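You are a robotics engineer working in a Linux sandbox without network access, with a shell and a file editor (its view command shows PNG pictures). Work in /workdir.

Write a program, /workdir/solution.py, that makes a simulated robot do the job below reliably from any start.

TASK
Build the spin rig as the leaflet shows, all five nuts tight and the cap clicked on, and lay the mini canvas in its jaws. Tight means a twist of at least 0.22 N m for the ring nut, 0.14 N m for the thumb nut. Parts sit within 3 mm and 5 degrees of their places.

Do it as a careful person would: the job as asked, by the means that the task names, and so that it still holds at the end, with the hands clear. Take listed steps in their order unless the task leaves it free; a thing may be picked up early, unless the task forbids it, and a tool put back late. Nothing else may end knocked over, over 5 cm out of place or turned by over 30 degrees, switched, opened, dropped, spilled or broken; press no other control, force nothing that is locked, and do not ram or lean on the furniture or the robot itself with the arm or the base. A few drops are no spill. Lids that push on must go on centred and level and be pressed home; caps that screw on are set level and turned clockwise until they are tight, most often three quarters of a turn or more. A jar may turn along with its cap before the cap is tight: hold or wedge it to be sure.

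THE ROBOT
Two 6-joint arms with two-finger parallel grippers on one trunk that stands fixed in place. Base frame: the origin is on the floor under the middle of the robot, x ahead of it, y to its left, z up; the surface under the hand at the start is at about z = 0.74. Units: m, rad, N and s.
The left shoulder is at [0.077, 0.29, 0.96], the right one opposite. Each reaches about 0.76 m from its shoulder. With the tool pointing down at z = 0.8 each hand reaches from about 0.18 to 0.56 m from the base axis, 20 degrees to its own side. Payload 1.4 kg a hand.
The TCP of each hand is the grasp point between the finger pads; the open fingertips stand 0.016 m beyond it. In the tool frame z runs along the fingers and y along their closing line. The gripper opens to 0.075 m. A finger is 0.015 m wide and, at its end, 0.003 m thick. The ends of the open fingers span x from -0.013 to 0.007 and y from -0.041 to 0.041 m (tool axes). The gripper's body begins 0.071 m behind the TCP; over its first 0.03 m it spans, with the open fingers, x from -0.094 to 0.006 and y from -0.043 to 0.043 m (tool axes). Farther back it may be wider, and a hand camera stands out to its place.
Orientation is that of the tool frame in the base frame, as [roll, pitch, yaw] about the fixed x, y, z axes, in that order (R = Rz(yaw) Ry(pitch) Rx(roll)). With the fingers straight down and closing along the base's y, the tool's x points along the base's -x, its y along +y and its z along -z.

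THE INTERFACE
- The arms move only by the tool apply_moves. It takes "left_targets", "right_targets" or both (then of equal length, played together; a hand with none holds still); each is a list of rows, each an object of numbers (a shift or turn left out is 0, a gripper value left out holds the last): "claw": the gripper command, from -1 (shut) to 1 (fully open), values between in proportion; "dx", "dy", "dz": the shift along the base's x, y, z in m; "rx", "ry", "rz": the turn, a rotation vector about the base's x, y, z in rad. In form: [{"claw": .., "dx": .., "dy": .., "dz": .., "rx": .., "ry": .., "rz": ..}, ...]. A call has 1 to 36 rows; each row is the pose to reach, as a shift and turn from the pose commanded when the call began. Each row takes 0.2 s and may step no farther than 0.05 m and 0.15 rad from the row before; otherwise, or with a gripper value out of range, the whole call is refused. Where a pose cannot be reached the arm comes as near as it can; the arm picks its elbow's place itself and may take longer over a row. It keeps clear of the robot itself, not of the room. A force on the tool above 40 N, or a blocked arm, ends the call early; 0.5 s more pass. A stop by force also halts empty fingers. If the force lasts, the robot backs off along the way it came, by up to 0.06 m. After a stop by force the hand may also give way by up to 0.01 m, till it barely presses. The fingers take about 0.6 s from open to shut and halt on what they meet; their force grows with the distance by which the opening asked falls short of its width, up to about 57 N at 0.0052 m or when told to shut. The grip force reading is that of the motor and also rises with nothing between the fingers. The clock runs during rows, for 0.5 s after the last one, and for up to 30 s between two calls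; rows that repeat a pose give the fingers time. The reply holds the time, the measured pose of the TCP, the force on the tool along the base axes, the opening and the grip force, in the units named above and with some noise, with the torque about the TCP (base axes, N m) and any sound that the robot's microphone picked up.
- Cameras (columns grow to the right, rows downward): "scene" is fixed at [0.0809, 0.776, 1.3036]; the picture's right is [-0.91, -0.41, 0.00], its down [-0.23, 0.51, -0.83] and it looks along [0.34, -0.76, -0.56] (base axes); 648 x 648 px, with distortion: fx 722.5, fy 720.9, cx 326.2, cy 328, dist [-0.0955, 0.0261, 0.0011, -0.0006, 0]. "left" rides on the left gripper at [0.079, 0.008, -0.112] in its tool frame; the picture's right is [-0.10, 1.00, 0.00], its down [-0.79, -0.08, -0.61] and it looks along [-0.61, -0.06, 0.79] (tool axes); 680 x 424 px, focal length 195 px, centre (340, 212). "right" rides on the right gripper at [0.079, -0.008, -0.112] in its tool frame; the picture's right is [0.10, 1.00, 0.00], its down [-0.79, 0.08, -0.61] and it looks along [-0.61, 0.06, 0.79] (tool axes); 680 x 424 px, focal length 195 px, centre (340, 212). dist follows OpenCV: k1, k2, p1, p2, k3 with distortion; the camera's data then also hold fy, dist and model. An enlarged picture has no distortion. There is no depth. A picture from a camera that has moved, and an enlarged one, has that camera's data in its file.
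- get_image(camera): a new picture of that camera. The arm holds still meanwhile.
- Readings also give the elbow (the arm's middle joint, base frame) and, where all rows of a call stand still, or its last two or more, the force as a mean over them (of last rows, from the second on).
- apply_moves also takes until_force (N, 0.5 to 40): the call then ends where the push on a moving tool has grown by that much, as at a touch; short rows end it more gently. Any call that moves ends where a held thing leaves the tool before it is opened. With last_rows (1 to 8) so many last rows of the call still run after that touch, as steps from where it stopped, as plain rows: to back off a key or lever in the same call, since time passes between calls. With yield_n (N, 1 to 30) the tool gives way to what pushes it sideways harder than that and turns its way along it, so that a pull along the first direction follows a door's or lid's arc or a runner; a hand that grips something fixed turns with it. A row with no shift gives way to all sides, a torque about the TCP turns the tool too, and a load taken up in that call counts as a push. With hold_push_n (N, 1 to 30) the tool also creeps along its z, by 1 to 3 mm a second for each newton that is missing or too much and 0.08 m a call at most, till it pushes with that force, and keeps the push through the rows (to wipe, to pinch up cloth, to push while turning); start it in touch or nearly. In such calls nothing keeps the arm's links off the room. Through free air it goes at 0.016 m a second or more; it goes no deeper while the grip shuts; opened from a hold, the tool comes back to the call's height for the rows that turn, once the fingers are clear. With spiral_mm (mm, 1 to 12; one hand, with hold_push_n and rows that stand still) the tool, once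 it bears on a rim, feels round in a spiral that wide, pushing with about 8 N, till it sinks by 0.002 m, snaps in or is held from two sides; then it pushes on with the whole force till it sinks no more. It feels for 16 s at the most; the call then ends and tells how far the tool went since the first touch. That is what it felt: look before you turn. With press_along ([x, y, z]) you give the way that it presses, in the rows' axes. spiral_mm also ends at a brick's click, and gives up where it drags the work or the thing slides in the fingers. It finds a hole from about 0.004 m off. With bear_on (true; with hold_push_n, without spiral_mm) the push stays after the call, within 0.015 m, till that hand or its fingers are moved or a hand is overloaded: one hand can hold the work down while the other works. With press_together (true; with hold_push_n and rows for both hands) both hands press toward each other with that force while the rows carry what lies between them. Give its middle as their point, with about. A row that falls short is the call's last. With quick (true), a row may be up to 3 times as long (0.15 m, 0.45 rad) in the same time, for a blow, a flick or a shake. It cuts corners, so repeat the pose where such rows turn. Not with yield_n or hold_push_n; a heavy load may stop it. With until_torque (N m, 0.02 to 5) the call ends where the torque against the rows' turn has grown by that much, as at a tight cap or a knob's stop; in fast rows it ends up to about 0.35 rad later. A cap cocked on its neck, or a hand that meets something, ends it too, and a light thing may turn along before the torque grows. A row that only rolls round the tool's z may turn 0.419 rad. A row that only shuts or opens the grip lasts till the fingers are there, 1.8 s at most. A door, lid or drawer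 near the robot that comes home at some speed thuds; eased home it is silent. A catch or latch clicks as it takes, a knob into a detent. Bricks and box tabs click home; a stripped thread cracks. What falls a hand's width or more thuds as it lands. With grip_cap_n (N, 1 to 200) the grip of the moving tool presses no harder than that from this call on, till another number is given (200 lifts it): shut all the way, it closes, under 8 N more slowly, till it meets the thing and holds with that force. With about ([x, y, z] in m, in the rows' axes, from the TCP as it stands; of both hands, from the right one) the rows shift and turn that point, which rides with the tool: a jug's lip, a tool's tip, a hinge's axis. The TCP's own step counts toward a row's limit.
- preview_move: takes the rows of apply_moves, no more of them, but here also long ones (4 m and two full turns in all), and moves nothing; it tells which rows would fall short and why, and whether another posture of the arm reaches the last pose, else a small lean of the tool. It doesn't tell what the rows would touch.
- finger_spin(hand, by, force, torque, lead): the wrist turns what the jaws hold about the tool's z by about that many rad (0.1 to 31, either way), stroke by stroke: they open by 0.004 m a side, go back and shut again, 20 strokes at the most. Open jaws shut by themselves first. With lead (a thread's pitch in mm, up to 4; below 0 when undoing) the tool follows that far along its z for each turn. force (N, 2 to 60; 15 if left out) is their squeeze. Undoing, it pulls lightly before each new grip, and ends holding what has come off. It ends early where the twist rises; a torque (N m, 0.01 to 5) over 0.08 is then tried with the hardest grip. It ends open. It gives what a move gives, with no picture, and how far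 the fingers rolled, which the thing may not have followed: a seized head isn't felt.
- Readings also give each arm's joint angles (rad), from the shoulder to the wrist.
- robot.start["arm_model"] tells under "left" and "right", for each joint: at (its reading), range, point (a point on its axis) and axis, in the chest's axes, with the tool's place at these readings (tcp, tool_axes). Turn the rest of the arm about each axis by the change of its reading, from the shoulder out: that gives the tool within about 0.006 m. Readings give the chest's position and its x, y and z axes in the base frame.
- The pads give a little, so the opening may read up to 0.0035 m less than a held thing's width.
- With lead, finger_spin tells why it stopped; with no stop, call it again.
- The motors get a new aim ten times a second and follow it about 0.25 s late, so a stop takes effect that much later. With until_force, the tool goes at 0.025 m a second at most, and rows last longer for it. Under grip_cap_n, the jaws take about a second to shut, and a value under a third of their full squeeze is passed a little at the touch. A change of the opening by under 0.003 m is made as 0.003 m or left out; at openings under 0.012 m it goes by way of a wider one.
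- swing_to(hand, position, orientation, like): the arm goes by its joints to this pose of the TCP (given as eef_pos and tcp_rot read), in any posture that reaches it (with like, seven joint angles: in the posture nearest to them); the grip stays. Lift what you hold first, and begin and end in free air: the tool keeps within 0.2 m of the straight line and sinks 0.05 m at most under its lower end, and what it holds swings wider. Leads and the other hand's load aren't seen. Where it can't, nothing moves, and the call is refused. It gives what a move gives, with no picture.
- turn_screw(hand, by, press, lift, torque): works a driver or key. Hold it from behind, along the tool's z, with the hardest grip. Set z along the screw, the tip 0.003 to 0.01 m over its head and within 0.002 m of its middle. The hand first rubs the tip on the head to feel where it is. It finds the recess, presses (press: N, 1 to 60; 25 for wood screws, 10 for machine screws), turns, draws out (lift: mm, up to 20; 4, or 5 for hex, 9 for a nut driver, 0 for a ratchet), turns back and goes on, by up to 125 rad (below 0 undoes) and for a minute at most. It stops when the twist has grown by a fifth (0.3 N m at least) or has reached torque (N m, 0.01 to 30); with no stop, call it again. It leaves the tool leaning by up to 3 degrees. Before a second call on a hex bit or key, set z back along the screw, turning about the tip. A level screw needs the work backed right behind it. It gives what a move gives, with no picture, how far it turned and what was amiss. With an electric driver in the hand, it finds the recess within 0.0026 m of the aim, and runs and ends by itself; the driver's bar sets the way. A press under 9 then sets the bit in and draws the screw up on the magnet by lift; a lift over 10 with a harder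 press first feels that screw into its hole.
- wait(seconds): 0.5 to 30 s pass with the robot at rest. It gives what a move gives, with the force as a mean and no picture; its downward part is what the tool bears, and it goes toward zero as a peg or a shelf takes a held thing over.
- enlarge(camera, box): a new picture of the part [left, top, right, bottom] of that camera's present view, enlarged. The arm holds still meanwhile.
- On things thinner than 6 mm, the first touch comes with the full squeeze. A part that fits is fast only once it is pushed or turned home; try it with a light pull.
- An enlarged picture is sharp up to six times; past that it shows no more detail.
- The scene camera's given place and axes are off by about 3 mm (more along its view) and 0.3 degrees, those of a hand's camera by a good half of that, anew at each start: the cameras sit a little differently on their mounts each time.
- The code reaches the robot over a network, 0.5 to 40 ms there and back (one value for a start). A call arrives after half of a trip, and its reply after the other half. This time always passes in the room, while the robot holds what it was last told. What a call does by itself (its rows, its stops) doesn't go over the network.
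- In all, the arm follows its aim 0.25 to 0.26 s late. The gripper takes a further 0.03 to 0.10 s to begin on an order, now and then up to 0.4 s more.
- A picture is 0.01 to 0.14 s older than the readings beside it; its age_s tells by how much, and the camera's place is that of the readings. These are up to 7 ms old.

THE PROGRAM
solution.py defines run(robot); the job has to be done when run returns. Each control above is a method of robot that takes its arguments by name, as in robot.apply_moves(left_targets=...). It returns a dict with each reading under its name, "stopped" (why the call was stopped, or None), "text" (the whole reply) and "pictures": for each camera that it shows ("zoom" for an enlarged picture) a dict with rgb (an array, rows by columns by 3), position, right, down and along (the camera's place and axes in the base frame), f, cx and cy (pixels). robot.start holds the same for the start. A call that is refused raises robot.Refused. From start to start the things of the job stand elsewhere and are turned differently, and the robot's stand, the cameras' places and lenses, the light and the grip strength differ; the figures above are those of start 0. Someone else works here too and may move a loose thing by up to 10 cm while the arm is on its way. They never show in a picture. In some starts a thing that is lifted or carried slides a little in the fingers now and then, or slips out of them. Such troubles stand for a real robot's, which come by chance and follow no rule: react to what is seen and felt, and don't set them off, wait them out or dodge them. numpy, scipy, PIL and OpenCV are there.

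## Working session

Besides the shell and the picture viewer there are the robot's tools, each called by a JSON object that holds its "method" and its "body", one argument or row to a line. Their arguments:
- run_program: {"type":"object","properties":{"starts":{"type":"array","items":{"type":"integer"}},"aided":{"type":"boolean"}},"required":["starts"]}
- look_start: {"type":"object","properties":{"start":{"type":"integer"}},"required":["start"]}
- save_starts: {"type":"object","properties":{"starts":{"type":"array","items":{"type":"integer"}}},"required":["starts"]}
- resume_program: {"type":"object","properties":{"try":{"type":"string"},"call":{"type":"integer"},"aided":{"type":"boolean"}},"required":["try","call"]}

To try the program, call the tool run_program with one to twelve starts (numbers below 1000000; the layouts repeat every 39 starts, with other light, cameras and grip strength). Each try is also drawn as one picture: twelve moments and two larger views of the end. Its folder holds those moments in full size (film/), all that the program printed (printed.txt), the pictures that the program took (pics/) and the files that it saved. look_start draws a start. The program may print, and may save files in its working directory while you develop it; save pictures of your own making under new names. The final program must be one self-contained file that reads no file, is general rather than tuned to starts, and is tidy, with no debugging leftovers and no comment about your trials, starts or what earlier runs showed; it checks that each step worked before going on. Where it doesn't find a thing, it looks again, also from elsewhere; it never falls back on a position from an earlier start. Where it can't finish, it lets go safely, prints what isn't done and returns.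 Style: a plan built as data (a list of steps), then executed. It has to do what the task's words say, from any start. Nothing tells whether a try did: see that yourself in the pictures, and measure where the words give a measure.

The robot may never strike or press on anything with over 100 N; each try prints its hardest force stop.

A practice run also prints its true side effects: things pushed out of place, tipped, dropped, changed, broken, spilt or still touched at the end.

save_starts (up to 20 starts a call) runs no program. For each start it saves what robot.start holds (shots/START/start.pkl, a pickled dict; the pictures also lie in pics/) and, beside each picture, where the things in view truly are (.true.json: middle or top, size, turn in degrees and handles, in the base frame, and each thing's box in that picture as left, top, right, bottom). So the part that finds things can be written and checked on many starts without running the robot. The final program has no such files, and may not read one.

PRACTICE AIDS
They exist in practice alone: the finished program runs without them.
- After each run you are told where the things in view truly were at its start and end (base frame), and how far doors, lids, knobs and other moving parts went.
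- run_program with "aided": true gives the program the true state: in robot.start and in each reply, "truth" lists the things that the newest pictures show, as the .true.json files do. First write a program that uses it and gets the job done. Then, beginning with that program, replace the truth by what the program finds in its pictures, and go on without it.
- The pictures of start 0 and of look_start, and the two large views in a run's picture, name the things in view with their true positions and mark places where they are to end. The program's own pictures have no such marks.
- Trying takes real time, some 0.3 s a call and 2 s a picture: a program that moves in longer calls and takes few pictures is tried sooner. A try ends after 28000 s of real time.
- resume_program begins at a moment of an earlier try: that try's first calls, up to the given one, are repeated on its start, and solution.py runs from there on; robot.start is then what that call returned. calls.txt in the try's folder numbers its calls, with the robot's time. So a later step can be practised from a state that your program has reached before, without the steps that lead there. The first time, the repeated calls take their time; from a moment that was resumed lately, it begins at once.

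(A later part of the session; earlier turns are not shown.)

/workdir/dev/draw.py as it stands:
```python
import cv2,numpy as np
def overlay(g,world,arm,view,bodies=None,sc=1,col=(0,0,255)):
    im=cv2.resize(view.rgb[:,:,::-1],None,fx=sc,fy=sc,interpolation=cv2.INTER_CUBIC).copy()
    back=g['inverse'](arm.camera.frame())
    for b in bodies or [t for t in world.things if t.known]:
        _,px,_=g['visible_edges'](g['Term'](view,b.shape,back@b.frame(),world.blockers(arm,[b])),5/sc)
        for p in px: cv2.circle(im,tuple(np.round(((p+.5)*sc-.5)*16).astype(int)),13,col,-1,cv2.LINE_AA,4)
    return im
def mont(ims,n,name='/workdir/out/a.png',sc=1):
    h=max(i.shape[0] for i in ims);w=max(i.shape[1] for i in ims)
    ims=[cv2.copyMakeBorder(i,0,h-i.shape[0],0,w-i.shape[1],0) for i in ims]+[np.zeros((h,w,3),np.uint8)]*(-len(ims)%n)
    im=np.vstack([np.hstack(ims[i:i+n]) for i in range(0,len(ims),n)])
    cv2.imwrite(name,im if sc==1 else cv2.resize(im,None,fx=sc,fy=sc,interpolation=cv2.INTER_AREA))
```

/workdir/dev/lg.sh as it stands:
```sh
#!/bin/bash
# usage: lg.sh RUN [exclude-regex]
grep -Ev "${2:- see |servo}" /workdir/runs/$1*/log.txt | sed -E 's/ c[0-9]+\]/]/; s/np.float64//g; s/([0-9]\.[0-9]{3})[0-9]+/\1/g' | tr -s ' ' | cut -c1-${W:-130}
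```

```bash
cd /workdir/src; cat n_mount.py o_rotor.py p_fetch.py
```

```text
# ---------------------------------------------------------------- fitting a held part onto the rig

PASSED = 0.0023
IN_HAND_DRIFT = np.array([0.2 * MM, 0.05 * MM, 0.2 * MM, 0.2 * DEG, 0.6 * DEG, 0.2 * DEG])
ABOVE_ENTRY = 0.015
LIGHT_PUSH = 1.3


class Mating:
    """A held part on its way down onto its seat, which is given in the axes of the part that carries it.

    catches are the heights above the seat at which it may catch, the highest first.
    """

    def __init__(self, world, arm, carrier, seat, catches):
        self.world, self.arm, self.thing, self.carrier, self.seat, self.catches = world, arm, arm.held, carrier, seat, catches
        self.misjudged, self.rocks = 0.0, arm.held.kind in (JAW, THUMB_NUT, CANVAS)

    def tool(self, height, aside=(0, 0, 0), lean=(0, 0, 0)):
        return nudged(self.carrier.frame() @ self.seat, np.r_[(height + self.misjudged) * UP + aside, lean]) @ inverse(self.thing.local)

    def miss(self):
        return gap(self.thing.frame(), self.carrier.frame() @ self.seat)

    def height(self):
        return self.miss()[2] - self.misjudged

    def observe(self):
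        """Looks at the part and its seat; if they are not where they should be, once more with wider doubts."""
        middle = (self.carrier.frame() @ self.seat + self.thing.frame())[:3, 3] / 2
        for scale in (1, 8):
            self.world.loosen_rotor(1.5 * scale, 1.5 if self.rocks and self.height() < self.catches[0] + 0.002 else 0.2 * scale)
            self.thing.doubt(scale * IN_HAND_DRIFT)
            seen = watch_rig(self.world, self.arm, (middle, 0.075), [self.thing])
            LOG('   miss', self.miss() * ([1000] * 3 + [57.3] * 3))
            if self.thing in seen and len(seen) > 1:
                return
        raise Trouble('the %s or its seat is not to be seen' % self.thing.kind.name)

    def centre(self, height):
        glide(self.arm, self.tool(height), 0.006)
        servo(self.arm, lambda: self.tool(height), self.observe, self.thing.local[:3, 3], 0.0012, 3)

    def feel_height(self):
        """Sets the part on the peg beside its hole, to learn how far its height is misjudged."""
        aside = 0.005 * unit(self.arm.frame()[:3, 1] * (1, 1, 0))
        glide(self.arm, self.tool(self.catches[0] + 0.004, aside), 0.004)
        glide(self.arm, self.tool(self.catches[0] - 0.004, aside), 0.003, free=False)
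        self.misjudged = float(np.clip(self.height() - self.catches[0], -0.003, 0.003))
        LOG('   felt', self.miss() * ([1000] * 3 + [57.3] * 3))

    def sweep(self, direction, tilt=7 * DEG, push=LIGHT_PUSH, reach=0.0055):
        """Dips one side of the part's hole, draws that side in against the peg and levels the part, bearing down lightly."""
        height, way = self.height(), np.array([np.cos(direction), np.sin(direction), 0])
        rows = np.arange(1, 19)
        offsets = np.interp(rows, (0, 4, 10, 15, 18), (self.miss()[:3] @ way, 0.0025, -reach, -0.7 * reach, 0))
        tilts = np.interp(rows, (0, 4, 10, 15), (0, tilt, tilt, 0))
        tools = [self.tool(height, way * offset, np.cross(UP, way) * lean) for offset, lean in zip(offsets, tilts)]
        checked(self.arm, self.arm.follow(self.arm.joints_for(np.array(tools)), rest=0, free=False,
                                          bend=self.arm.bend_for(-push * UP, self.thing.frame()[:3, 3])))
        LOG('   swept', self.miss() * ([1000] * 3 + [57.3] * 3))

    def wag(self, angle, push=LIGHT_PUSH):
        """Turns the part to and fro, bearing down lightly."""
        angles = np.interp(np.arange(1, 19), (0, 4, 13, 18), (0, angle, -angle, 0))
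        tools = [self.tool(self.height(), lean=yaw * UP) for yaw in angles]
        checked(self.arm, self.arm.follow(self.arm.joints_for(np.array(tools)), rest=0, free=False,
                                          bend=self.arm.bend_for(-push * UP, self.thing.frame()[:3, 3])))
        LOG('   wagged', self.miss() * ([1000] * 3 + [57.3] * 3))

    def pass_below(self, level, aim):
        """Lowers the part toward aim till it is below level, feeling for the way where it catches."""
        lowest, stalls = self.height(), 0
        while stalls < 15:
            if stalls % 5 == 4:
                self.centre(self.height() + 0.004)
            glide(self.arm, self.tool(max(aim, self.height() - (0.005 if stalls else 0.014))), 0.003, free=False)
            LOG('   sank %.1f' % (aim * 1000), self.miss() * ([1000] * 3 + [57.3] * 3))
            if self.rocks:
                self.observe()
            if self.height() < level:
                return
            if self.height() < lowest - 0.004:
                lowest, stalls = self.height(), 0
            else:
                if not self.rocks:
                    self.observe()
                stalls, miss = stalls + 1, self.miss()
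                if self.thing.kind in (LOWER_BAR, UPPER_BAR) and self.height() < 0.012:
                    self.wag(min(2 + 1.5 * stalls, 10) * DEG * (-1) ** stalls)
                else:
                    self.sweep(np.arctan2(miss[1], miss[0]) + self.world.rng.normal(0, 0.3))
        raise Trouble('the %s does not go down onto its seat' % self.thing.kind.name)

    def sink(self, floor):
        """Lowers the part past all catches till it is this high above its seat."""
        for catch in self.catches:
            if self.height() > catch + 0.006:
                self.pass_below(catch + 0.006, catch + 0.002)
                self.observe()
            if self.height() > catch - PASSED:
                self.pass_below(catch - PASSED, max(catch - 2 * PASSED, floor - 0.002))
        self.pass_below(floor + PASSED, floor - 0.002)

    def press(self):
        """Bears down on the part harder and harder till it snaps home, and eases off again. Tells whether it snapped."""
        arm, joints = self.arm, self.arm.joints()
        bend, arm.heard = arm.bend_for(-UP, self.thing.frame()[:3, 3]), ''
        for force in range(6, 37, 6):
            done = arm.follow(np.tile(arm.joints(), (3, 1)), free=False, bend=np.outer(force - np.array([4, 2, 0]), bend))
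            LOG('   pressed', force, self.miss() * ([1000] * 3 + [57.3] * 3), arm.force, arm.heard)
            if 'snap' in arm.heard or not done:
                break
        arm.follow(np.tile(joints, (3, 1)), rest=0, free=False, bend=np.outer((0.6, 0.3, 0), force * bend))
        return 'snap' in arm.heard

    def start(self):
        """Carries the part to just above its first catch."""
        go_before(self.world, self.arm, self.tool(self.catches[0] + ABOVE_ENTRY))
        self.observe()
        self.centre(self.catches[0] + 0.003)

    def leave(self, rest=0.0):
        """Lets go of the part and checks that it lies on its seat, or this high above it."""
        world, thing = self.world, self.thing
        let_go(self.arm)
        thing.put(self.carrier, self.carrier.frame() @ raised(self.seat, rest), doubts(0.4, 1.0 if rest else 0.3, 0.5, 1.0 if thing.kind.period else 0))
        thing.fitted = True
        world.settle_rotor()
        seen = watch_rig(world, self.arm, (thing.middle(), 0.08), [thing])
        if thing.kind is HUB:
            scan_rotor(world, self.arm)
        LOG('SITS', thing.kind.name, thing in seen, gap(thing.local, self.seat) * ([1000] * 3 + [57.3] * 3))
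# ---------------------------------------------------------------- turning the rotor

NOTCH = 15 * DEG
ROLL_STEP = 0.13
NECK_CRANKS = pinches(21.2, 22, 0, range(0, 360, 30), 20, pitches=(0, 20))
BAR_CRANKS = [grasp for x in (-42, 42) for grasp in pinches(30, 2, x, (0, 180), 20, pitches=(0, -20, 20))]


def free_turns(world):
    """The turns, in whole notches and the least first, through which the rotor can go without touching anything."""
    parts, axis = world.rotor(), world.one(HUB).frame()
    solids = [(thing.shape, thing.frame(), 0.0) for thing in world.things if thing.known and not thing.fitted and not thing.parent] + TRUNK
    turns = [0.0]
    for sign in (-1, 1):
        angles = sign * np.arange(1, 37) * NOTCH / 3
        moves = np.array([axis @ upright(0, 0, 0, angle) @ inverse(axis) for angle in angles])
        free = room([Mover(part.shape, moves @ part.frame(), 0.008, 0.0) for part in parts], solids, False) > 0.003
        turns += list(angles[np.logical_and.accumulate(free)][2::3])
    return sorted(turns, key=abs)


def turning_cost(angle):
    return 0.7 + 0.1 * abs(angle) if angle else 0


def roll(arm, axis, angle, drift=np.zeros(6), **options):
    """Turns the hand, as far as its joints allow, about the z axis of a frame that drifts meanwhile. Tells whether nothing stopped it."""
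    start, shares = inverse(axis) @ arm.frame(), eased(int(1.25 * abs(angle) / ROLL_STEP) + 2)
    path = arm.joints_for(np.array([nudged(axis, share * drift) @ upright(0, 0, 0, share * angle) @ start for share in shares]))
    within = np.logical_and.accumulate(arm.leeway(path) >= min(0.015, arm.leeway(path[0])))
    return arm.follow(path[within], **options)


def best_crank(world, angle):
    """The best grasp for turning the rotor so far, in the axes of the part that is taken, and that part."""
    hub, bars = world.one(HUB), [part for part in world.rotor() if part.kind in (LOWER_BAR, UPPER_BAR)]
    options, grasps = [], BAR_CRANKS if bars else NECK_CRANKS
    for arm, part in itertools.product(world.arms, bars or [hub]):
        costs = np.zeros(len(grasps))
        for share in np.linspace(0, 1, int(abs(angle) / (2 * NOTCH)) + 2):
            with hub.turned(share * angle):
                costs = np.maximum(costs, rate_grasps(arm, part.frame()[None], grasps, obstacles(world, arm), STANDOFF)[:, 0])
        options += [(Choice(cost + grasp.cost, arm, grasp), part) for cost, grasp in zip(costs, grasps)]
    return min(options, key=lambda option: option[0].cost)


def turn_rotor(world, angle):
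    """Takes the rotor near its middle and turns it, in two goes if one is too much for the arms."""
    hub, ((cost, arm, grasp, _), part) = world.one(HUB), best_crank(world, angle)
    LOG('turn rotor %.0f' % (angle / DEG), arm.side, cost)
    if cost > BEARABLE_COST and abs(angle) > 2.5 * NOTCH:
        turn_rotor(world, angle / 2)
        return turn_rotor(world, angle / 2)
    if cost == np.inf:
        raise Trouble('the rotor cannot be turned')
    go_before(world, arm, backed(part.frame() @ grasp.tool, STANDOFF))
    grip(world, arm, part, grasp)
    before = arm.frame()
    done = roll(arm, hub.frame(), angle)
    hub.local = hub.local @ upright(0, 0, 0, yaw_of(arm.frame() @ inverse(before)))
    world.settle_rotor()
    checked(arm, done)
    let_go(arm)
    inspect(world, arm, hub)
    if part is hub:
        scan_rotor(world, arm)
# ---------------------------------------------------------------- getting a part into the right hand

STAGING_COST, DIP_COST = 1.5, 7.0
ROTOR_DISC = Shape().drum(130, 52, 106)
ROTOR_CROSS = Shape().block(-130, 130, -17, 17, 52, 106).block(-17, 17, -130, 130, 52, 106)
Seat = namedtuple('Seat', 'carrier frames')
Seat.__doc__ = 'A place on the rig: the kind of part that carries it, and the poses that fill it, in the axes of that part.'
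Errand = namedtuple('Errand', 'cost thing choice onward angle spots', defaults=[None, None, None, 0.0, None])
Errand.__doc__ = 'How to take a thing after turning the rotor by angle; spots are places to set it down on first, and their costs.'
NO_WAY = Errand(np.inf)


def open_seats(world, step):
    taken = [thing.frame()[:3, 3] for thing in world.all(step.kind) if thing.fitted]
    return [seat for seat in step.seats
            if all(length(carry(world.one(seat.carrier).frame(), seat.frames[0, :3, 3]) - place) > 0.012 for place in taken)]


def rate_seats(world, arm, thing, step, grasps):
    """For each grasp, open seat and pose on it, the cost of fitting the thing so."""
    goals = np.array([world.one(seat.carrier).frame() @ seat.frames for seat in open_seats(world, step)])
    return rate_places(world, arm, thing, grasps, raised(goals, step.rest), step.catches[0] + ABOVE_ENTRY)


def rate_fitting(world, thing, step, angle):
    """For each arm and grasp, the least cost of fitting the thing with the rotor turned so."""
    with world.one(HUB).turned(angle):
        costs = {arm: rate_seats(world, arm, thing, step, GRASPS[thing.kind]).min(axis=(1, 2)) for arm in world.arms}
    if thing.kind is CANVAS:
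        return {arm: np.tile((cost.reshape(len(DIPS), -1) + DIP_COST * DIPS[:, None]).min(axis=0), len(DIPS)) for arm, cost in costs.items()}
    return costs


def errand_for(world, thing, onward, angle=0.0, spots=None):
    with world.one(HUB).turned(angle):
        choice = best_pick(world, thing, onward, world.arms)
    return Errand(choice.cost + turning_cost(angle), thing, choice, onward, angle, spots) if choice else NO_WAY


def cheapest(errands, enough):
    """The first of the errands that costs no more than enough, else the cheapest."""
    best = NO_WAY
    for errand in errands:
        best = errand if errand.cost < best.cost else best
        if best.cost <= enough:
            break
    return best


def free_spots(world, thing, count):
    """Poses on the table with room round them, as near as may be to where both arms work well."""
    spots = np.array([(x, y, TABLE_Z + 0.004) for x in np.arange(0.23, 0.5, 0.015) for y in np.arange(-0.48, 0.49, 0.015)])
    radius = thing.shape.ball[1] if thing.shape.ball[1] < 0.07 else 0.04
    clear = np.linalg.norm(spots[:, :2] - world.one(BASE).frame()[:2, 3], axis=1) - 0.13
    for other in world.things:
        if other.known and other is not thing and not other.fitted:
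            level = spots + (other.frame()[2, 3] - TABLE_Z) * UP
            clear = np.minimum(clear, other.shape.distance(carry(inverse(other.frame()), level)))
    reaches = np.linalg.norm(spots[:, None, :2] - np.array(list(SHOULDERS.values()))[:, :2], axis=2)
    costs = reaches.max(axis=1) - 3 * np.minimum(clear - radius, 0.04) + 0.5 * np.abs(spots[:, 0] - 0.33)
    costs[clear < radius + 0.015] = np.inf
    chosen = []
    while len(chosen) < count and (costs.min() < np.inf or not chosen):
        chosen.append(spots[costs.argmin()])
        costs[np.linalg.norm(spots - chosen[-1], axis=1) < 0.07] = np.inf
    return np.array([[upright(x, y, TABLE_Z, yaw) for yaw in np.arange(12) * 2 * NOTCH] for x, y, _ in chosen])


def stagings(world, thing, onward, turns):
    """Errands that take a thing to a place from which it can go on, whichever way the rotor stands."""
    grasps, spots = GRASPS[thing.kind], free_spots(world, thing, 8)
    with world.sparing(ROTOR_DISC, world.one(BASE).frame()):
        holding = {arm: rate_places(world, arm, thing, grasps, spots, STANDOFF) for arm in world.arms}
    own = np.array([grasp.cost for grasp in grasps])
    after = np.min([(holding[arm] + (onward[arm] + own)[:, None, None]).min(axis=0) for arm in world.arms], axis=0)
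    if len(spins(thing.kind)) > 4:
        after[:] = after.min(axis=1, keepdims=True)
    totals = {arm: (holding[arm] + after).min(axis=(1, 2)) + STAGING_COST for arm in world.arms}
    return (errand_for(world, thing, totals, angle, (spots, after)) for angle in turns)


def set_down(world, arm, spots, extra=0.0):
    """Sets the held thing on the table, in the best of these poses."""
    thing = arm.held
    costs = rate_places(world, arm, thing, [as_held(arm)], spots, STANDOFF)[0] + extra
    if costs.min() == np.inf:
        raise Trouble('there is no place to set the %s down' % thing.kind.name)
    goal = spots[np.unravel_index(costs.argmin(), costs.shape)]
    LOG('set down', goal[:3, 3] * 1000, costs.min())

    def tool(height):
        return raised(goal, height) @ inverse(thing.local)
    go_before(world, arm, tool(0.04))
    watch(world, arm, [thing], [spot_of(thing)])
    glide(arm, tool(0.01), 0.008)
    glide(arm, tool(arm.grasp.hover - 0.003), 0.003, free=False)
    place = thing.frame()
    let_go(arm)
    thing.found(upright(*place[:2, 3], TABLE_Z, yaw_of(place)))
    inspect(world, arm, thing)


def carry_out(world, errand):
    return pick(world, errand.thing, errand.choice, errand.onward).arm


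def make_room(world, step):
    """Moves those parts of the step's kind aside that the finished rotor would put out of the hands' reach."""
    for thing in world.all(step.kind):
        anyhow, later = {arm: np.zeros(len(GRASPS[thing.kind])) for arm in world.arms}, []
        for yaw in (0, 30, 60):
            with world.sparing(ROTOR_CROSS, world.one(HUB).frame() @ upright(0, 0, -0.046, yaw * DEG)):
                later.append(errand_for(world, thing, anyhow).cost if thing.known else 0)
        if np.median(later) > BEARABLE_COST:
            errand = cheapest(stagings(world, thing, anyhow, [0.0]), 0)
            LOG('make room', thing.kind.name, later, errand.cost)
            if errand.cost < min(later) + STAGING_COST:
                set_down(world, carry_out(world, errand), *errand.spots)


def loose_things(world, kind):
    """The things of a kind that lie about, as far as they are known."""
    loose = [thing for thing in world.all(kind) if not thing.fitted]
    if not any(thing.known for thing in loose):
        survey(world, loose[:1])
    if not any(thing.known for thing in loose):
        raise Trouble('no %s was found' % kind.name)
    return [thing for thing in loose if thing.known]


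def best_errand(world, step):
    """The best way to fetch a part for the step: straight, after a turn of the rotor, or by way of another place."""
    things = loose_things(world, step.kind)
    turns = free_turns(world) if world.one(HUB).fitted else [0.0]
    turns = [angle for angle in turns if abs(angle) < 3.5 * NOTCH or round(angle / NOTCH) % 2 == 0]
    fitting = lru_cache(None)(lambda angle: rate_fitting(world, things[0], step, angle))
    best = cheapest((cheapest([errand_for(world, thing, fitting(angle), angle) for thing in things], 0) for angle in turns), FAIR_COST)
    LOG('direct', best.cost, best.angle / DEG)
    if best.cost > BEARABLE_COST and step.kind is not CANVAS:
        onward = {arm: np.min([fitting(angle)[arm] + turning_cost(angle) for angle in turns], axis=0) for arm in world.arms}
        staged = (errand for thing in things for errand in stagings(world, thing, onward, turns[:7]))
        best = cheapest(itertools.chain([best], staged), BEARABLE_COST)
        LOG('staged', best.cost, best.angle / DEG)
    return best


def fetch(world, step):
    """Takes a part for the step with a hand that can fit it, and tells that arm."""
    for _ in range(6):
        errand = best_errand(world, step)
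        if errand is NO_WAY:
            break
        if errand.angle:
            turn_rotor(world, errand.angle)
        elif errand.spots:
            set_down(world, carry_out(world, errand), *errand.spots)
        else:
            return carry_out(world, errand)
    raise Trouble('the %s cannot be brought to its seat' % step.kind.name)


def best_mating(world, arm, step):
    """Chooses the seat for the held part."""
    seats, costs = open_seats(world, step), rate_seats(world, arm, arm.held, step, [as_held(arm)])[0]
    LOG('place cost', costs.min())
    if costs.min() == np.inf:
        raise Trouble('the %s cannot be fitted as it is held' % step.kind.name)
    seat, way = np.unravel_index(costs.argmin(), costs.shape)
    return Mating(world, arm, world.one(seats[seat].carrier), seats[seat].frames[way], step.catches)


def best_laying(world, arm, step):
    """Chooses how the held canvas comes down: as level as the arm can hold it, else with its far side first."""
    hub, grasp, options = world.one(HUB), as_held(arm), []
    ahead = unit(grasp.tool[:3, 2] * (1, 1, 0))
    for seat, dip in itertools.product(step.seats[0].frames, np.arange(0, 19, 2) * DEG):
        tilted = seat @ pose(0.075 * np.abs(ahead).max() * np.sin(dip) * UP, turn(dip * np.cross(UP, ahead)))
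        cost = rate_places(world, arm, arm.held, [grasp], (hub.frame() @ tilted)[None], step.catches[0] + ABOVE_ENTRY)[0, 0]
        options.append((cost + 0.6 * DIP_COST * dip, seat, tilted))
    cost, seat, tilted = min(options, key=lambda option: option[0])
    LOG('lay cost', cost, angle_between(UP, tilted[:3, 2]) / DEG)
    if cost == np.inf:
        raise Trouble('the canvas cannot be laid as it is held')
    return Mating(world, arm, hub, tilted, step.catches), seat
```

```bash
cd /workdir/src; cat q_screw.py z_plan.py
```

```text
# ---------------------------------------------------------------- tightening nuts

AMPLE_TWIST = 0.13
SPIN_GRASPS = {RING_NUT: pinches(36, 3, force=45)[0], THUMB_NUT: pinches(19.6, 4.2, force=55)[0]}
HOLDS = [grasp for sign in (-1, 1) for grasp in pinches(30, 0, sign * 116, (90 + 90 * sign,), 30, pitches=(64, 58, 52, 45, 35))]
SPINNING_HAND = Shape().drum(45, 0, 45).drum(80, 45, 71).drum(112, 71, 160).drum(85, 160, 260)
Window = namedtuple('Window', 'cost arm grasp angle')
Window.__doc__ = 'A grasp from which a hand can roll clockwise by angle.'


def height_over_seat(nut, step):
    return nut.local[2, 3] - step.seats[0].frames[0, 2, 3]


def best_window(world, arm, nut):
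    """The best stroke that an arm can make on a nut."""
    grasp, turns = SPIN_GRASPS[nut.kind], np.array([upright(0, 0, 0, -i * NOTCH) for i in range(24)])
    costs = rate_grasps(arm, nut.frame() @ turns, [grasp], obstacles(world, arm, [nut]), 0.0)[0]
    return min((Window(np.roll(costs, -first)[:count + 1].max() + 24 / count, arm, grasp._replace(tool=turns[first] @ grasp.tool), count * NOTCH)
                for first in range(24) for count in range(3, 15)), key=lambda window: window.cost)


def best_hold(world, arm):
    """The best way for an arm to hold the end of a bar, if it can out of the way of a hand at the middle, and that bar."""
    bars = [world.one(LOWER_BAR), world.one(UPPER_BAR)]
    frames, solids = np.array([bar.frame() for bar in bars]), obstacles(world, arm)
    spinning = [(SPINNING_HAND, world.one(RING_NUT).frame(), 0.006)]
    costs = np.minimum(rate_grasps(arm, frames, HOLDS, solids + spinning, 0.0), rate_grasps(arm, frames, HOLDS, solids, 0.0) + 3)
    grasp, bar = np.unravel_index(costs.argmin(), costs.shape)
    return Choice(costs.min(), arm, HOLDS[grasp]), bars[bar]


def ready_to_spin(world, nut):
    """Turns the rotor to where a hand works well on the nut, with the other hand holding a bar if the nut is the middle one."""
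    def cost(arm, angle):
        with world.one(HUB).turned(angle):
            holding = best_hold(world, arm.partner)[0].cost if nut.kind is RING_NUT else 0
            return best_window(world, arm, nut).cost + holding + turning_cost(angle)
    turns = [angle for angle in free_turns(world) if nut.kind is not RING_NUT or abs(angle) < 0.8]
    least, angle, side = min((cost(arm, angle), angle, side) for angle in turns for side, arm in enumerate(world.arms))
    LOG('spin', side, least, angle / DEG)
    if least == np.inf:
        raise Trouble('the %s cannot be turned where it is' % nut.kind.name)
    if angle:
        turn_rotor(world, angle)
    arm = world.arms[side]
    if nut.kind is RING_NUT:
        choice, bar = best_hold(world, arm.partner)
        if choice.cost == np.inf:
            raise Trouble('the rotor cannot be held')
        go_before(world, choice.arm, backed(bar.frame() @ choice.grasp.tool, STANDOFF))
        grip(world, choice.arm, bar, choice.grasp)
    window = best_window(world, arm, nut)
    if window.cost == np.inf:
        raise Trouble('there is no room to turn the %s' % nut.kind.name)
    return window


def stroke(arm, nut, angle, step):
    """Turns a gripped nut clockwise, at the last in small steps. Tells whether the wrist felt it to be tight."""
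    axis, start = nut.frame(), arm.frame()
    starting = height_over_seat(nut, step) > step.rest - 0.001
    friction = arm.friction.terms[5, 2] * STIFFNESS[5]
    ran = roll(arm, axis, -angle, np.r_[-step.pitch * angle / (2 * np.pi) * UP, 0, 0, 0], rest=1, free=False,
               bend=arm.bend_for(-1.0 * starting * UP, nut.middle()), until_torque=0.1)
    done, held, twists = 2 - wrap(yaw_of(arm.frame() @ inverse(start)) + 2), inverse(axis) @ arm.frame(), [0, 0]
    LOG('  stroke %.0f of %.0f' % (done / DEG, angle / DEG), 'Tz %.2f %.2f' % (arm.torque[2], friction), 'h %.1f' % (1000 * height_over_seat(nut, step)))
    for more in np.arange(2 * DEG, 0 if ran else min(angle - done, 40 * DEG), 2 * DEG):
        checked(arm, arm.follow(arm.joints_for(axis @ upright(0, 0, 0, -more) @ held)[None], rest=1, free=False))
        twists.append(arm.torque[2] - friction)
        if min(twists[-2:]) > step.twist + AMPLE_TWIST:
            break
    LOG('    twist', np.round(twists, 2).tolist()) if not ran else None
    return sorted(twists)[-2] > step.twist + (AMPLE_TWIST if len(twists) < 18 else AMPLE_TWIST / 2)


def roll_back(world, window, nut):
    """Rolls the open hand back to where its stroke begins, and centres it on the nut."""
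    arm, tool = window.arm, window.grasp.tool

    def behind():
        return wrap(yaw_of(nut.frame() @ tool @ inverse(arm.frame())) - 2) + 2

    def centred(angle):
        return nut.frame() @ upright(0, 0, 0, -angle) @ tool
    if length(gap(centred(behind()), arm.frame())[:2]) > 0.004:
        inspect(world, arm, nut)
    axis = pose(carry(arm.frame(), inverse(tool)[:3, 3]), arm.frame()[:3, :3] @ centred(behind())[:3, :3].T @ nut.frame()[:3, :3])
    checked(arm, roll(arm, axis, behind(), gap(nut.frame(), axis)))
    short = behind()
    close_in(world, arm, nut, lambda: centred(short), 0.0016)
    return window.angle - short


def tighten(world, step):
    """Runs the nut that was put on last down its thread, stroke by stroke, till it is tight."""
    nut = next(nut for nut in world.all(step.kind) if nut.fitted and not nut.tight)
    window = ready_to_spin(world, nut)
    arm, angle, turned = window.arm, window.angle, 0.0
    go_before(world, arm, backed(nut.frame() @ window.grasp.tool, STANDOFF))
    reach_round(world, arm, nut, window.grasp)
    while not nut.tight:
        if angle < 2 * NOTCH or turned > 2 * np.pi * (step.rest / step.pitch + 2):
            raise Trouble('the %s does not come down' % nut.kind.name)
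        shut_on(arm, nut, window.grasp.force)
        nut.tight, turned = stroke(arm, nut, angle, step), turned + angle
        arm.open_to(window.grasp.width + 2 * FINGER_GAP)
        nut.local[2, 3] -= np.clip(height_over_seat(nut, step), 0, step.pitch * angle / (2 * np.pi))
        nut.doubt(doubts(0, 0.4, 0, 0))
        if not nut.tight:
            angle = roll_back(world, window, nut)
    for hand in (arm, arm.partner):
        if hand.grasp:
            let_go(hand)
    world.settle_rotor()
    inspect(world, arm, nut)
    LOG('TIGHT', turned / 2 / np.pi, 1000 * height_over_seat(nut, step))
    if height_over_seat(nut, step) > 0.002:
        nut.tight = False
        raise Trouble('the %s stuck above its seat' % nut.kind.name)
# ---------------------------------------------------------------- the plan

def bring(world, step):
    """Fetches the step's part and holds it over its seat."""
    mating = best_mating(world, fetch(world, step), step)
    mating.start()
    CHECKPOINT(world, mating)
    return mating


def slip_on(world, step):
    mating = bring(world, step)
    mating.sink(step.rest + mating.arm.grasp.hover)
    mating.leave(step.rest)


def click_on(world, step):
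    mating = bring(world, step)
    mating.feel_height()
    mating.sink(step.rest)
    if not mating.press():
        raise Trouble('the %s did not click' % step.kind.name)
    mating.leave()


def lay_in(world, step):
    arm = fetch(world, step)
    mating, seat = best_laying(world, arm, step)
    mating.start()
    CHECKPOINT(world, (mating, seat))
    mating.sink(step.rest)
    drop = gap(seat @ as_held(arm).tool, mating.seat @ as_held(arm).tool)[2]
    open_hand(arm)
    glide(arm, raised(arm.frame(), drop), 0.004)
    mating.seat = seat
    mating.leave()


class Step:
    """One thing to do with a part. It may catch at heights above its seat and comes to rest at another, all in mm."""

    def __init__(self, action, kind, seats=(), catches=(), rest=0.0, pitch=0.0, twist=0.0):
        self.action, self.kind, self.seats, self.twist = action, kind, seats, twist
        self.catches, self.rest, self.pitch = np.multiply(catches, MM), rest * MM, pitch * MM


def on(carrier, z, x=0.0, yaws=range(0, 360, 15)):
    return [Seat(carrier, np.array([upright(x * MM, 0, z * MM, yaw * DEG) for yaw in yaws]))]


JAW_SEATS = [seat for bar in (LOWER_BAR, UPPER_BAR) for x, yaw in ((92.7, 0), (-92.7, 180)) for seat in on(bar, 10, x, [yaw])]
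STUD_SEATS = [seat for bar in (LOWER_BAR, UPPER_BAR) for x in (113, -113) for seat in on(bar, 15.5, x)]
PLAN = [
    Step(slip_on, WASHER, on(BASE, 30), (62, 56)),
    Step(slip_on, CAGE, on(BASE, 35), (57, 51)),
    Step(slip_on, WASHER, on(BASE, 41), (51, 45)),
    Step(slip_on, BUSH, on(BASE, 46), (46, 40)),
    Step(slip_on, SLEEVE, on(BASE, 10), (82, 36, 20)),
    Step(slip_on, HUB, on(BASE, HUB_SEAT), (46, 38)),
    Step(slip_on, LOWER_BAR, on(HUB, 8, yaws=(0, 180)), (38, 31, 6)),
    Step(slip_on, UPPER_BAR, on(LOWER_BAR, 0, yaws=(90, -90)), (33, 26, 5)),
    Step(slip_on, WIDE_WASHER, on(HUB, 18), (28, 21)),
    Step(slip_on, RING_NUT, on(HUB, 22), (24, 17.5), rest=4.5),
    Step(tighten, RING_NUT, on(HUB, 22), rest=4.5, pitch=1.5, twist=0.22),
    Step(click_on, CAP, on(BASE, 86), (6,), rest=1.5),
    *[Step(slip_on, JAW, JAW_SEATS, (17, 5))] * 4,
    *[Step(slip_on, THUMB_NUT, STUD_SEATS, (11.5,), rest=6),
      Step(tighten, THUMB_NUT, STUD_SEATS, rest=6, pitch=1, twist=0.14)] * 4,
    Step(lay_in, CANVAS, on(HUB, 46, yaws=range(0, 360, 90)), (12,)),
]
```

```bash
cd /workdir; python dev/ov.py 054; ls runs/054*/ov | tail -5; ls runs/054*/; cat dev/ov.py; W=160 dev/lg.sh 054 | tail -22
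```

```text
1140.jpg
1142.jpg
1144.jpg
1146.jpg
1150.jpg
calls.txt
film
film.png
lags.txt
log.txt
ov
pics
printed.txt
solution.py
state_1100.pkl
state_1142.pkl
state_1150.pkl
state_940.pkl
state_947.pkl
import sys,glob,cv2; sys.path.insert(0,'/workdir/dev')
from draw import mont
d=glob.glob('/workdir/runs/%s*'%sys.argv[1])[0];fs=sorted(glob.glob(d+'/ov/*.jpg'))
sel=[d+'/ov/%04d.jpg'%int(x) for x in sys.argv[2:]] or fs[-4:]
ims=[cv2.imread(f) for f in sel];mont(ims,1 if ims[0].shape[1]>900 else 2,sc=1 if len(ims)<=4 else .75)
[1100 1741s] turn rotor -15 left 0.302
[1112 1766s] shut 29.5 of 30.0
[1116 1770s] direct 2.399 0.0
[1116 1770s] approach canvas left cost 2.40 28
[1134 1793s] shut 16.3 of 16.0
[1136 1796s] in hand [-1.3 6.2 -0.5 -4. -0.7 -0. ]
[1136 1796s] lay cost 0.816 6.0
[1140 1802s] miss [ 0.5 1.9 23.5 0. 0.1 0.5]
[1140 1802s] bias canvas [-1.1 0.7 -0.2] tilt 6 gauge -0.001
[1142 1804s] miss [-0.9 0.4 14.3 -0. 0.3 0.1]
[1142 1804s] bias canvas [-1.3 0.7 0.3] tilt 6 gauge -0.001
[1142 1804s] SAVED 1142
[1143 1806s] sank 7.4 [-1.1 -0.2 6.3 -0.2 0.3 0. ]
[1144 1806s] miss [-1.3 0.1 6.5 -0.5 0. -0.1]
[1144 1806s] bias canvas [-1.6 0.2 0.4] tilt 6 gauge -0.001
[1145 1808s] sank -2.0 [ 0.2 0.4 -0.4 -0.2 -0.4 -0.4]
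[1146 1808s] miss [-1.3 0.9 -0.1 -0.5 -0.9 -0.8]
[1146 1808s] bias canvas [-1.7 0.3 -0.3] tilt 6 gauge -0.001
[1150 1813s] SITS canvas True [-0. 0. 0.9 0.8 -0.2 -0.3]
[1150 1813s] TRUE rig hub [347. 43. 806.] yaw 44.0 tilt 0; mini canvas [349. 42. 841.] yaw -134.0 tilt 0; thumb nut [278. 369. 745.] yaw 96.0 tilt 0; thumb nut 
[1150 1813s] SAVED 1150
[1150 1813s] []
```

View /workdir/out/a.png

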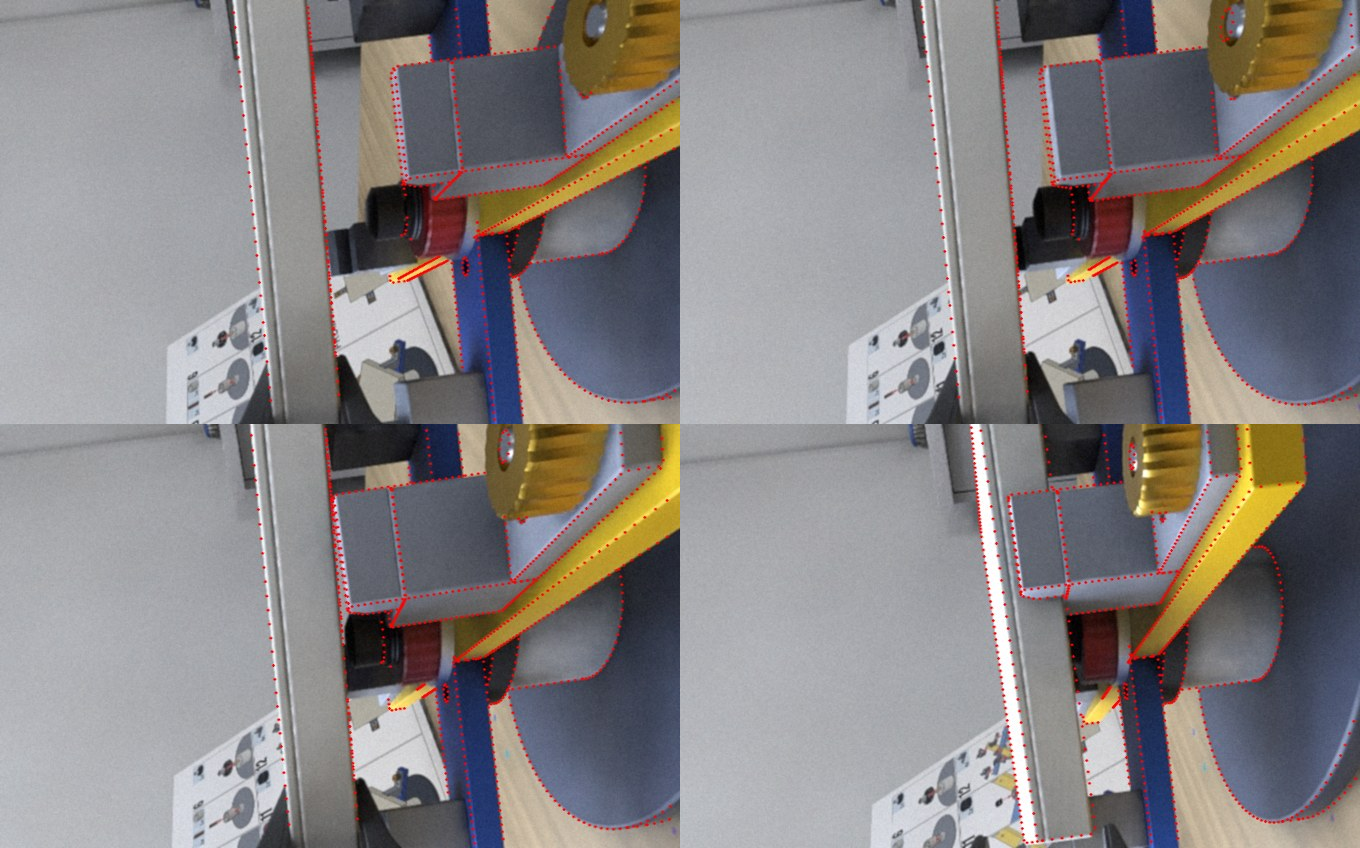

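```bash
cd /workdir; df -h . | tail -1; du -sh runs runs/054* runs/054*/*| head -20; free -m; cat src/c_view.py
```

```text
/dev/vda        252G  2.8G   79G   4% /
1.3G	runs
               total        used        free      shared  buff/cache   available
Mem:            3984         340        3608          13         256        3644
Swap:              0           0           0
# ---------------------------------------------------------------- pictures and edge fitting

class View:
    """A picture with its pinhole camera."""

    def __init__(self, rgb, focal, centre):
        self.rgb, self.focal, self.centre = np.ascontiguousarray(rgb[:, :, :3]), float(focal), np.array(centre, float)
        self.height, self.width = self.rgb.shape[:2]
        self.tone = cv2.GaussianBlur(np.sqrt(self.rgb.astype(np.float32) + 12) * 16, (0, 0), 0.7)

    @classmethod
    def of(cls, picture):
        return cls(picture['rgb'], picture['f'], (picture['cx'] - 0.5, picture['cy'] - 0.5))

    @cached_property
    def halved(self):
        even = self.rgb[:self.height // 2 * 2, :self.width // 2 * 2]
        return View(cv2.resize(even, None, fx=0.5, fy=0.5, interpolation=cv2.INTER_AREA), self.focal / 2,
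                    (self.centre - 0.5) / 2)

    def level(self, halvings):
        return self.halved.level(halvings - 1) if halvings > 0 else self

    def project(self, points):
        return points[..., :2] / np.maximum(points[..., 2:], 1e-3) * self.focal + self.centre

    def rays(self, pixels):
        flat = (np.asarray(pixels, float) - self.centre) / self.focal
        return np.concatenate([flat, np.ones(flat.shape[:-1] + (1,))], axis=-1)

    def holds(self, pixels, border=2):
        return ((pixels[..., 0] > border) & (pixels[..., 0] < self.width - 1 - border)
                & (pixels[..., 1] > border) & (pixels[..., 1] < self.height - 1 - border))

    def steps_across(self, pixels, normals, reach):
        """How sharply the colour changes along each normal, at whole pixels from -reach to reach."""
        offsets = np.arange(-reach - 1, reach + 2)
        tangents = normals[:, ::-1] * (1, -1)
        line = pixels[:, None] + offsets[None, :, None] * normals[:, None]
        profile = sum(sample(self.tone, line + k * tangents[:, None]) for k in (-1.5, 0, 1.5)) / 3
        return np.linalg.norm(profile[:, 2:] - profile[:, :-2], axis=2) / 2

    def edginess(self, pixels, normals):
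        """From 0 to 1, how clearly there is an edge at each of these rows of pixels."""
        contrast = np.linalg.norm(sample(self.tone, pixels + normals) - sample(self.tone, pixels - normals), axis=2)
        return contrast / (contrast + 20)


def sample(image, pixels):
    return cv2.remap(image, pixels.astype(np.float32), None, cv2.INTER_LINEAR, borderMode=cv2.BORDER_REPLICATE)


Term = namedtuple('Term', 'view shape frame blockers')
Term.__doc__ = 'A shape at a pose before the camera of a view; blockers are (shape, pose, margin) of what may hide it.'
Fit = namedtuple('Fit', 'steps information pull support counts')
EDGE_FLOOR = 2.0


def may_cover(a, frame_a, b, frame_b):
    """Whether two shapes before a camera may cover one another."""
    def cone(shape, frame):
        middle = carry(frame, shape.ball[0])
        return unit(middle), np.arcsin(shape.ball[1] / length(middle)) if length(middle) > shape.ball[1] else np.pi
    (way_a, half_a), (way_b, half_b) = cone(a, frame_a), cone(b, frame_b)
    return way_a @ way_b > np.cos(min(half_a + half_b, np.pi)) - 1e-9


def unhidden(seen, blockers):
    """Which points before the camera no blocker hides."""
    keep = np.ones(len(seen), bool)
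    for shape, frame, margin in blockers:
        back = inverse(frame)
        keep &= ~shape.hides(back[:3, 3], carry(back, seen), margin)
    return keep


def visible_edges(term, spacing=5.0):
    """The edge points of a term that are in sight: their places before the camera, pixels and normals."""
    view, shape, frame, blockers = term
    eye = inverse(frame)[:3, 3]
    points, ways = shape.edges(eye, spacing * max(frame[2, 3], 0.05) / view.focal)
    seen, ways = carry(frame, points), ways @ frame[:3, :3].T
    pixels = view.project(seen)
    along = view.project(seen + ways * 0.1 * MM) - pixels
    size = np.linalg.norm(along, axis=1)
    keep = (seen[:, 2] > 0.03) & view.holds(pixels, 3) & (size * seen[:, 2] > 0.025 * MM * view.focal)
    keep[keep] = unhidden(seen[keep], [(shape, frame, -0.15 * MM)] + blockers)
    return seen[keep], pixels[keep], (along[keep] / size[keep, None])[:, ::-1] * (1, -1)


def edge_slopes(view, seen, normals, origin):
    """How far edge points move across their edges, in pixels, when their shape is nudged."""
    across = normals * view.focal / seen[:, 2:]
    by_shift = np.c_[across, -(across * seen[:, :2]).sum(axis=1) / seen[:, 2]]
    return np.c_[by_shift, np.cross(seen - origin, by_shift)]


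def nearest_edges(view, pixels, normals, reach):
    """For each point the offset of the likeliest edge along its normal, and a weight for it."""
    steps = view.steps_across(pixels, normals, reach + 1)
    middle = steps[:, 1:-1]
    peak = (middle >= steps[:, :-2]) & (middle > steps[:, 2:]) & (middle > EDGE_FLOOR)
    offsets = np.arange(-reach, reach + 1)
    merit = peak * middle / (middle + 12) * np.exp(-0.5 * (offsets / (0.7 * reach)) ** 2)
    best = merit.argmax(axis=1)
    rows = np.arange(len(best))
    before, at, after = steps[rows, best], steps[rows, best + 1], steps[rows, best + 2]
    fine = 0.5 * (before - after) / np.minimum(before - 2 * at + after, -1e-6)
    return offsets[best] + np.clip(fine, -0.5, 0.5), (merit[rows, best] > 0) * at / (at + 6)


def fit_edges(terms, cov, rounds, start=None):
    """Nudges the terms till they lie on the edges in their pictures.

    cov tells how far, and how much together, they are expected to be off. rounds lists how often the picture
    is halved and how many of its pixels far an edge is sought.
    """
    count = len(terms)
    steps = np.zeros((count, 6)) if start is None else np.array(start, float).reshape(count, 6)
    information, pull = np.zeros((count, 6, 6)), np.zeros((count, 6))
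    support, counts = np.zeros(count), np.zeros(count, int)
    for halvings, reach in rounds:
        frames, found = [nudged(term.frame, step) for term, step in zip(terms, steps)], []
        for i, term in enumerate(terms):
            view = term.view.level(halvings)
            others = [(other.shape, frames[j], -0.15 * MM) for j, other in enumerate(terms) if j != i
                      and other.view is term.view and may_cover(term.shape, frames[i], other.shape, frames[j])]
            seen, pixels, normals = visible_edges(Term(view, term.shape, frames[i], term.blockers + others),
                                                  3.0 if halvings else 4.0)
            counts[i], support[i], information[i], pull[i] = len(seen), 0, 0, 0
            if len(seen):
                offsets, weights = nearest_edges(view, pixels, normals, reach)
                support[i] = np.mean((weights > 0.3) * (np.abs(offsets) < 1.3))
                slopes = edge_slopes(view, seen, normals, frames[i][:3, 3])
                found.append((i, slopes, offsets + slopes @ steps[i], weights * min(1.0, np.sqrt(40 / len(seen)))))
        for scale in np.array([1.0, 0.6, 0.4, 0.3]) * max(reach, 3):
            for i, slopes, goal, weights in found:
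                trusted = slopes.T * weights / (1 + ((goal - slopes @ steps[i]) / scale) ** 2) ** 2
                information[i], pull[i] = trusted @ slopes, trusted @ goal
            steps = np.linalg.solve(np.eye(6 * count) + cov @ block_diag(*information), cov @ pull.ravel()).reshape(-1, 6)
    return Fit(steps, information, pull, support, counts)


def search_edges(term, cov, rng, draws=700):
    """Draws nudges of one term as cov expects them and narrows down on the one that meets the most edges."""
    best, spread = np.zeros(6), 1.3
    values, vectors = np.linalg.eigh(cov)
    root, place = vectors * np.sqrt(np.maximum(values, 0)), np.zeros(6)
    for _ in range(4):
        frame = nudged(term.frame, best)
        seen, pixels, normals = visible_edges(term._replace(frame=frame))
        if len(seen) < 8:
            break
        stride = len(seen) // 120 + 1
        seen, normals = seen[::stride], normals[::stride]
        wander = spread * np.sqrt(np.mean(np.sum((edge_slopes(term.view, seen, normals, frame[:3, 3]) @ root) ** 2, axis=1)))
        if wander < 1.0:
            break
        halvings = int(np.clip(np.log2(max(wander, 1) / 3), 0, np.log2(max(np.ptp(pixels, axis=0).max() / 24, 1))))
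        view = term.view.level(min(halvings, 3))
        places = place + np.vstack([np.zeros(6), spread * rng.standard_normal((draws, 6))])
        moves = places @ root.T - best
        turned = np.einsum('kij,nj->kni', Rotation.from_rotvec(moves[:, 3:]).as_matrix(), seen - frame[:3, 3])
        spots = view.project(turned + frame[:3, 3] + moves[:, None, :3])
        merit = np.mean(view.edginess(spots, normals), axis=1) - 0.002 * np.sum(places[:, values > 1e-9] ** 2, axis=1)
        place = places[merit.argmax()]
        best, spread = root @ place, spread * 0.45
    return best


def search_all(terms, cov, stride, rng, draws):
    """Searches for one body after the other, each narrowing down the next. stride terms in a row show the same body."""
    start, counts = np.zeros(len(cov)), np.reshape([len(visible_edges(term)[0]) for term in terms], (-1, stride))
    for body in np.argsort(-counts.max(axis=1)):
        index = body * stride + counts[body].argmax()
        own, frames = slice(6 * index, 6 * index + 6), [nudged(term.frame, step) for term, step in zip(terms, start.reshape(-1, 6))]
        others = [(terms[i].shape, frames[i], 0.0) for i in range(0, len(terms), stride) if i != body * stride
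                  and may_cover(terms[i].shape, frames[i], terms[index].shape, frames[index])]
        term = terms[index]._replace(frame=frames[index], blockers=terms[index].blockers + others)
        if counts[body].max() >= 12:
            gain = cov[:, own] @ np.linalg.inv(cov[own, own] + np.diag(doubts(0.02, 0.02, 0.02, 0.02) ** 2))
            start = start + gain @ search_edges(term, cov[own, own], rng, draws)
            cov = cov - 0.93 * gain @ cov[own]
    return start
```

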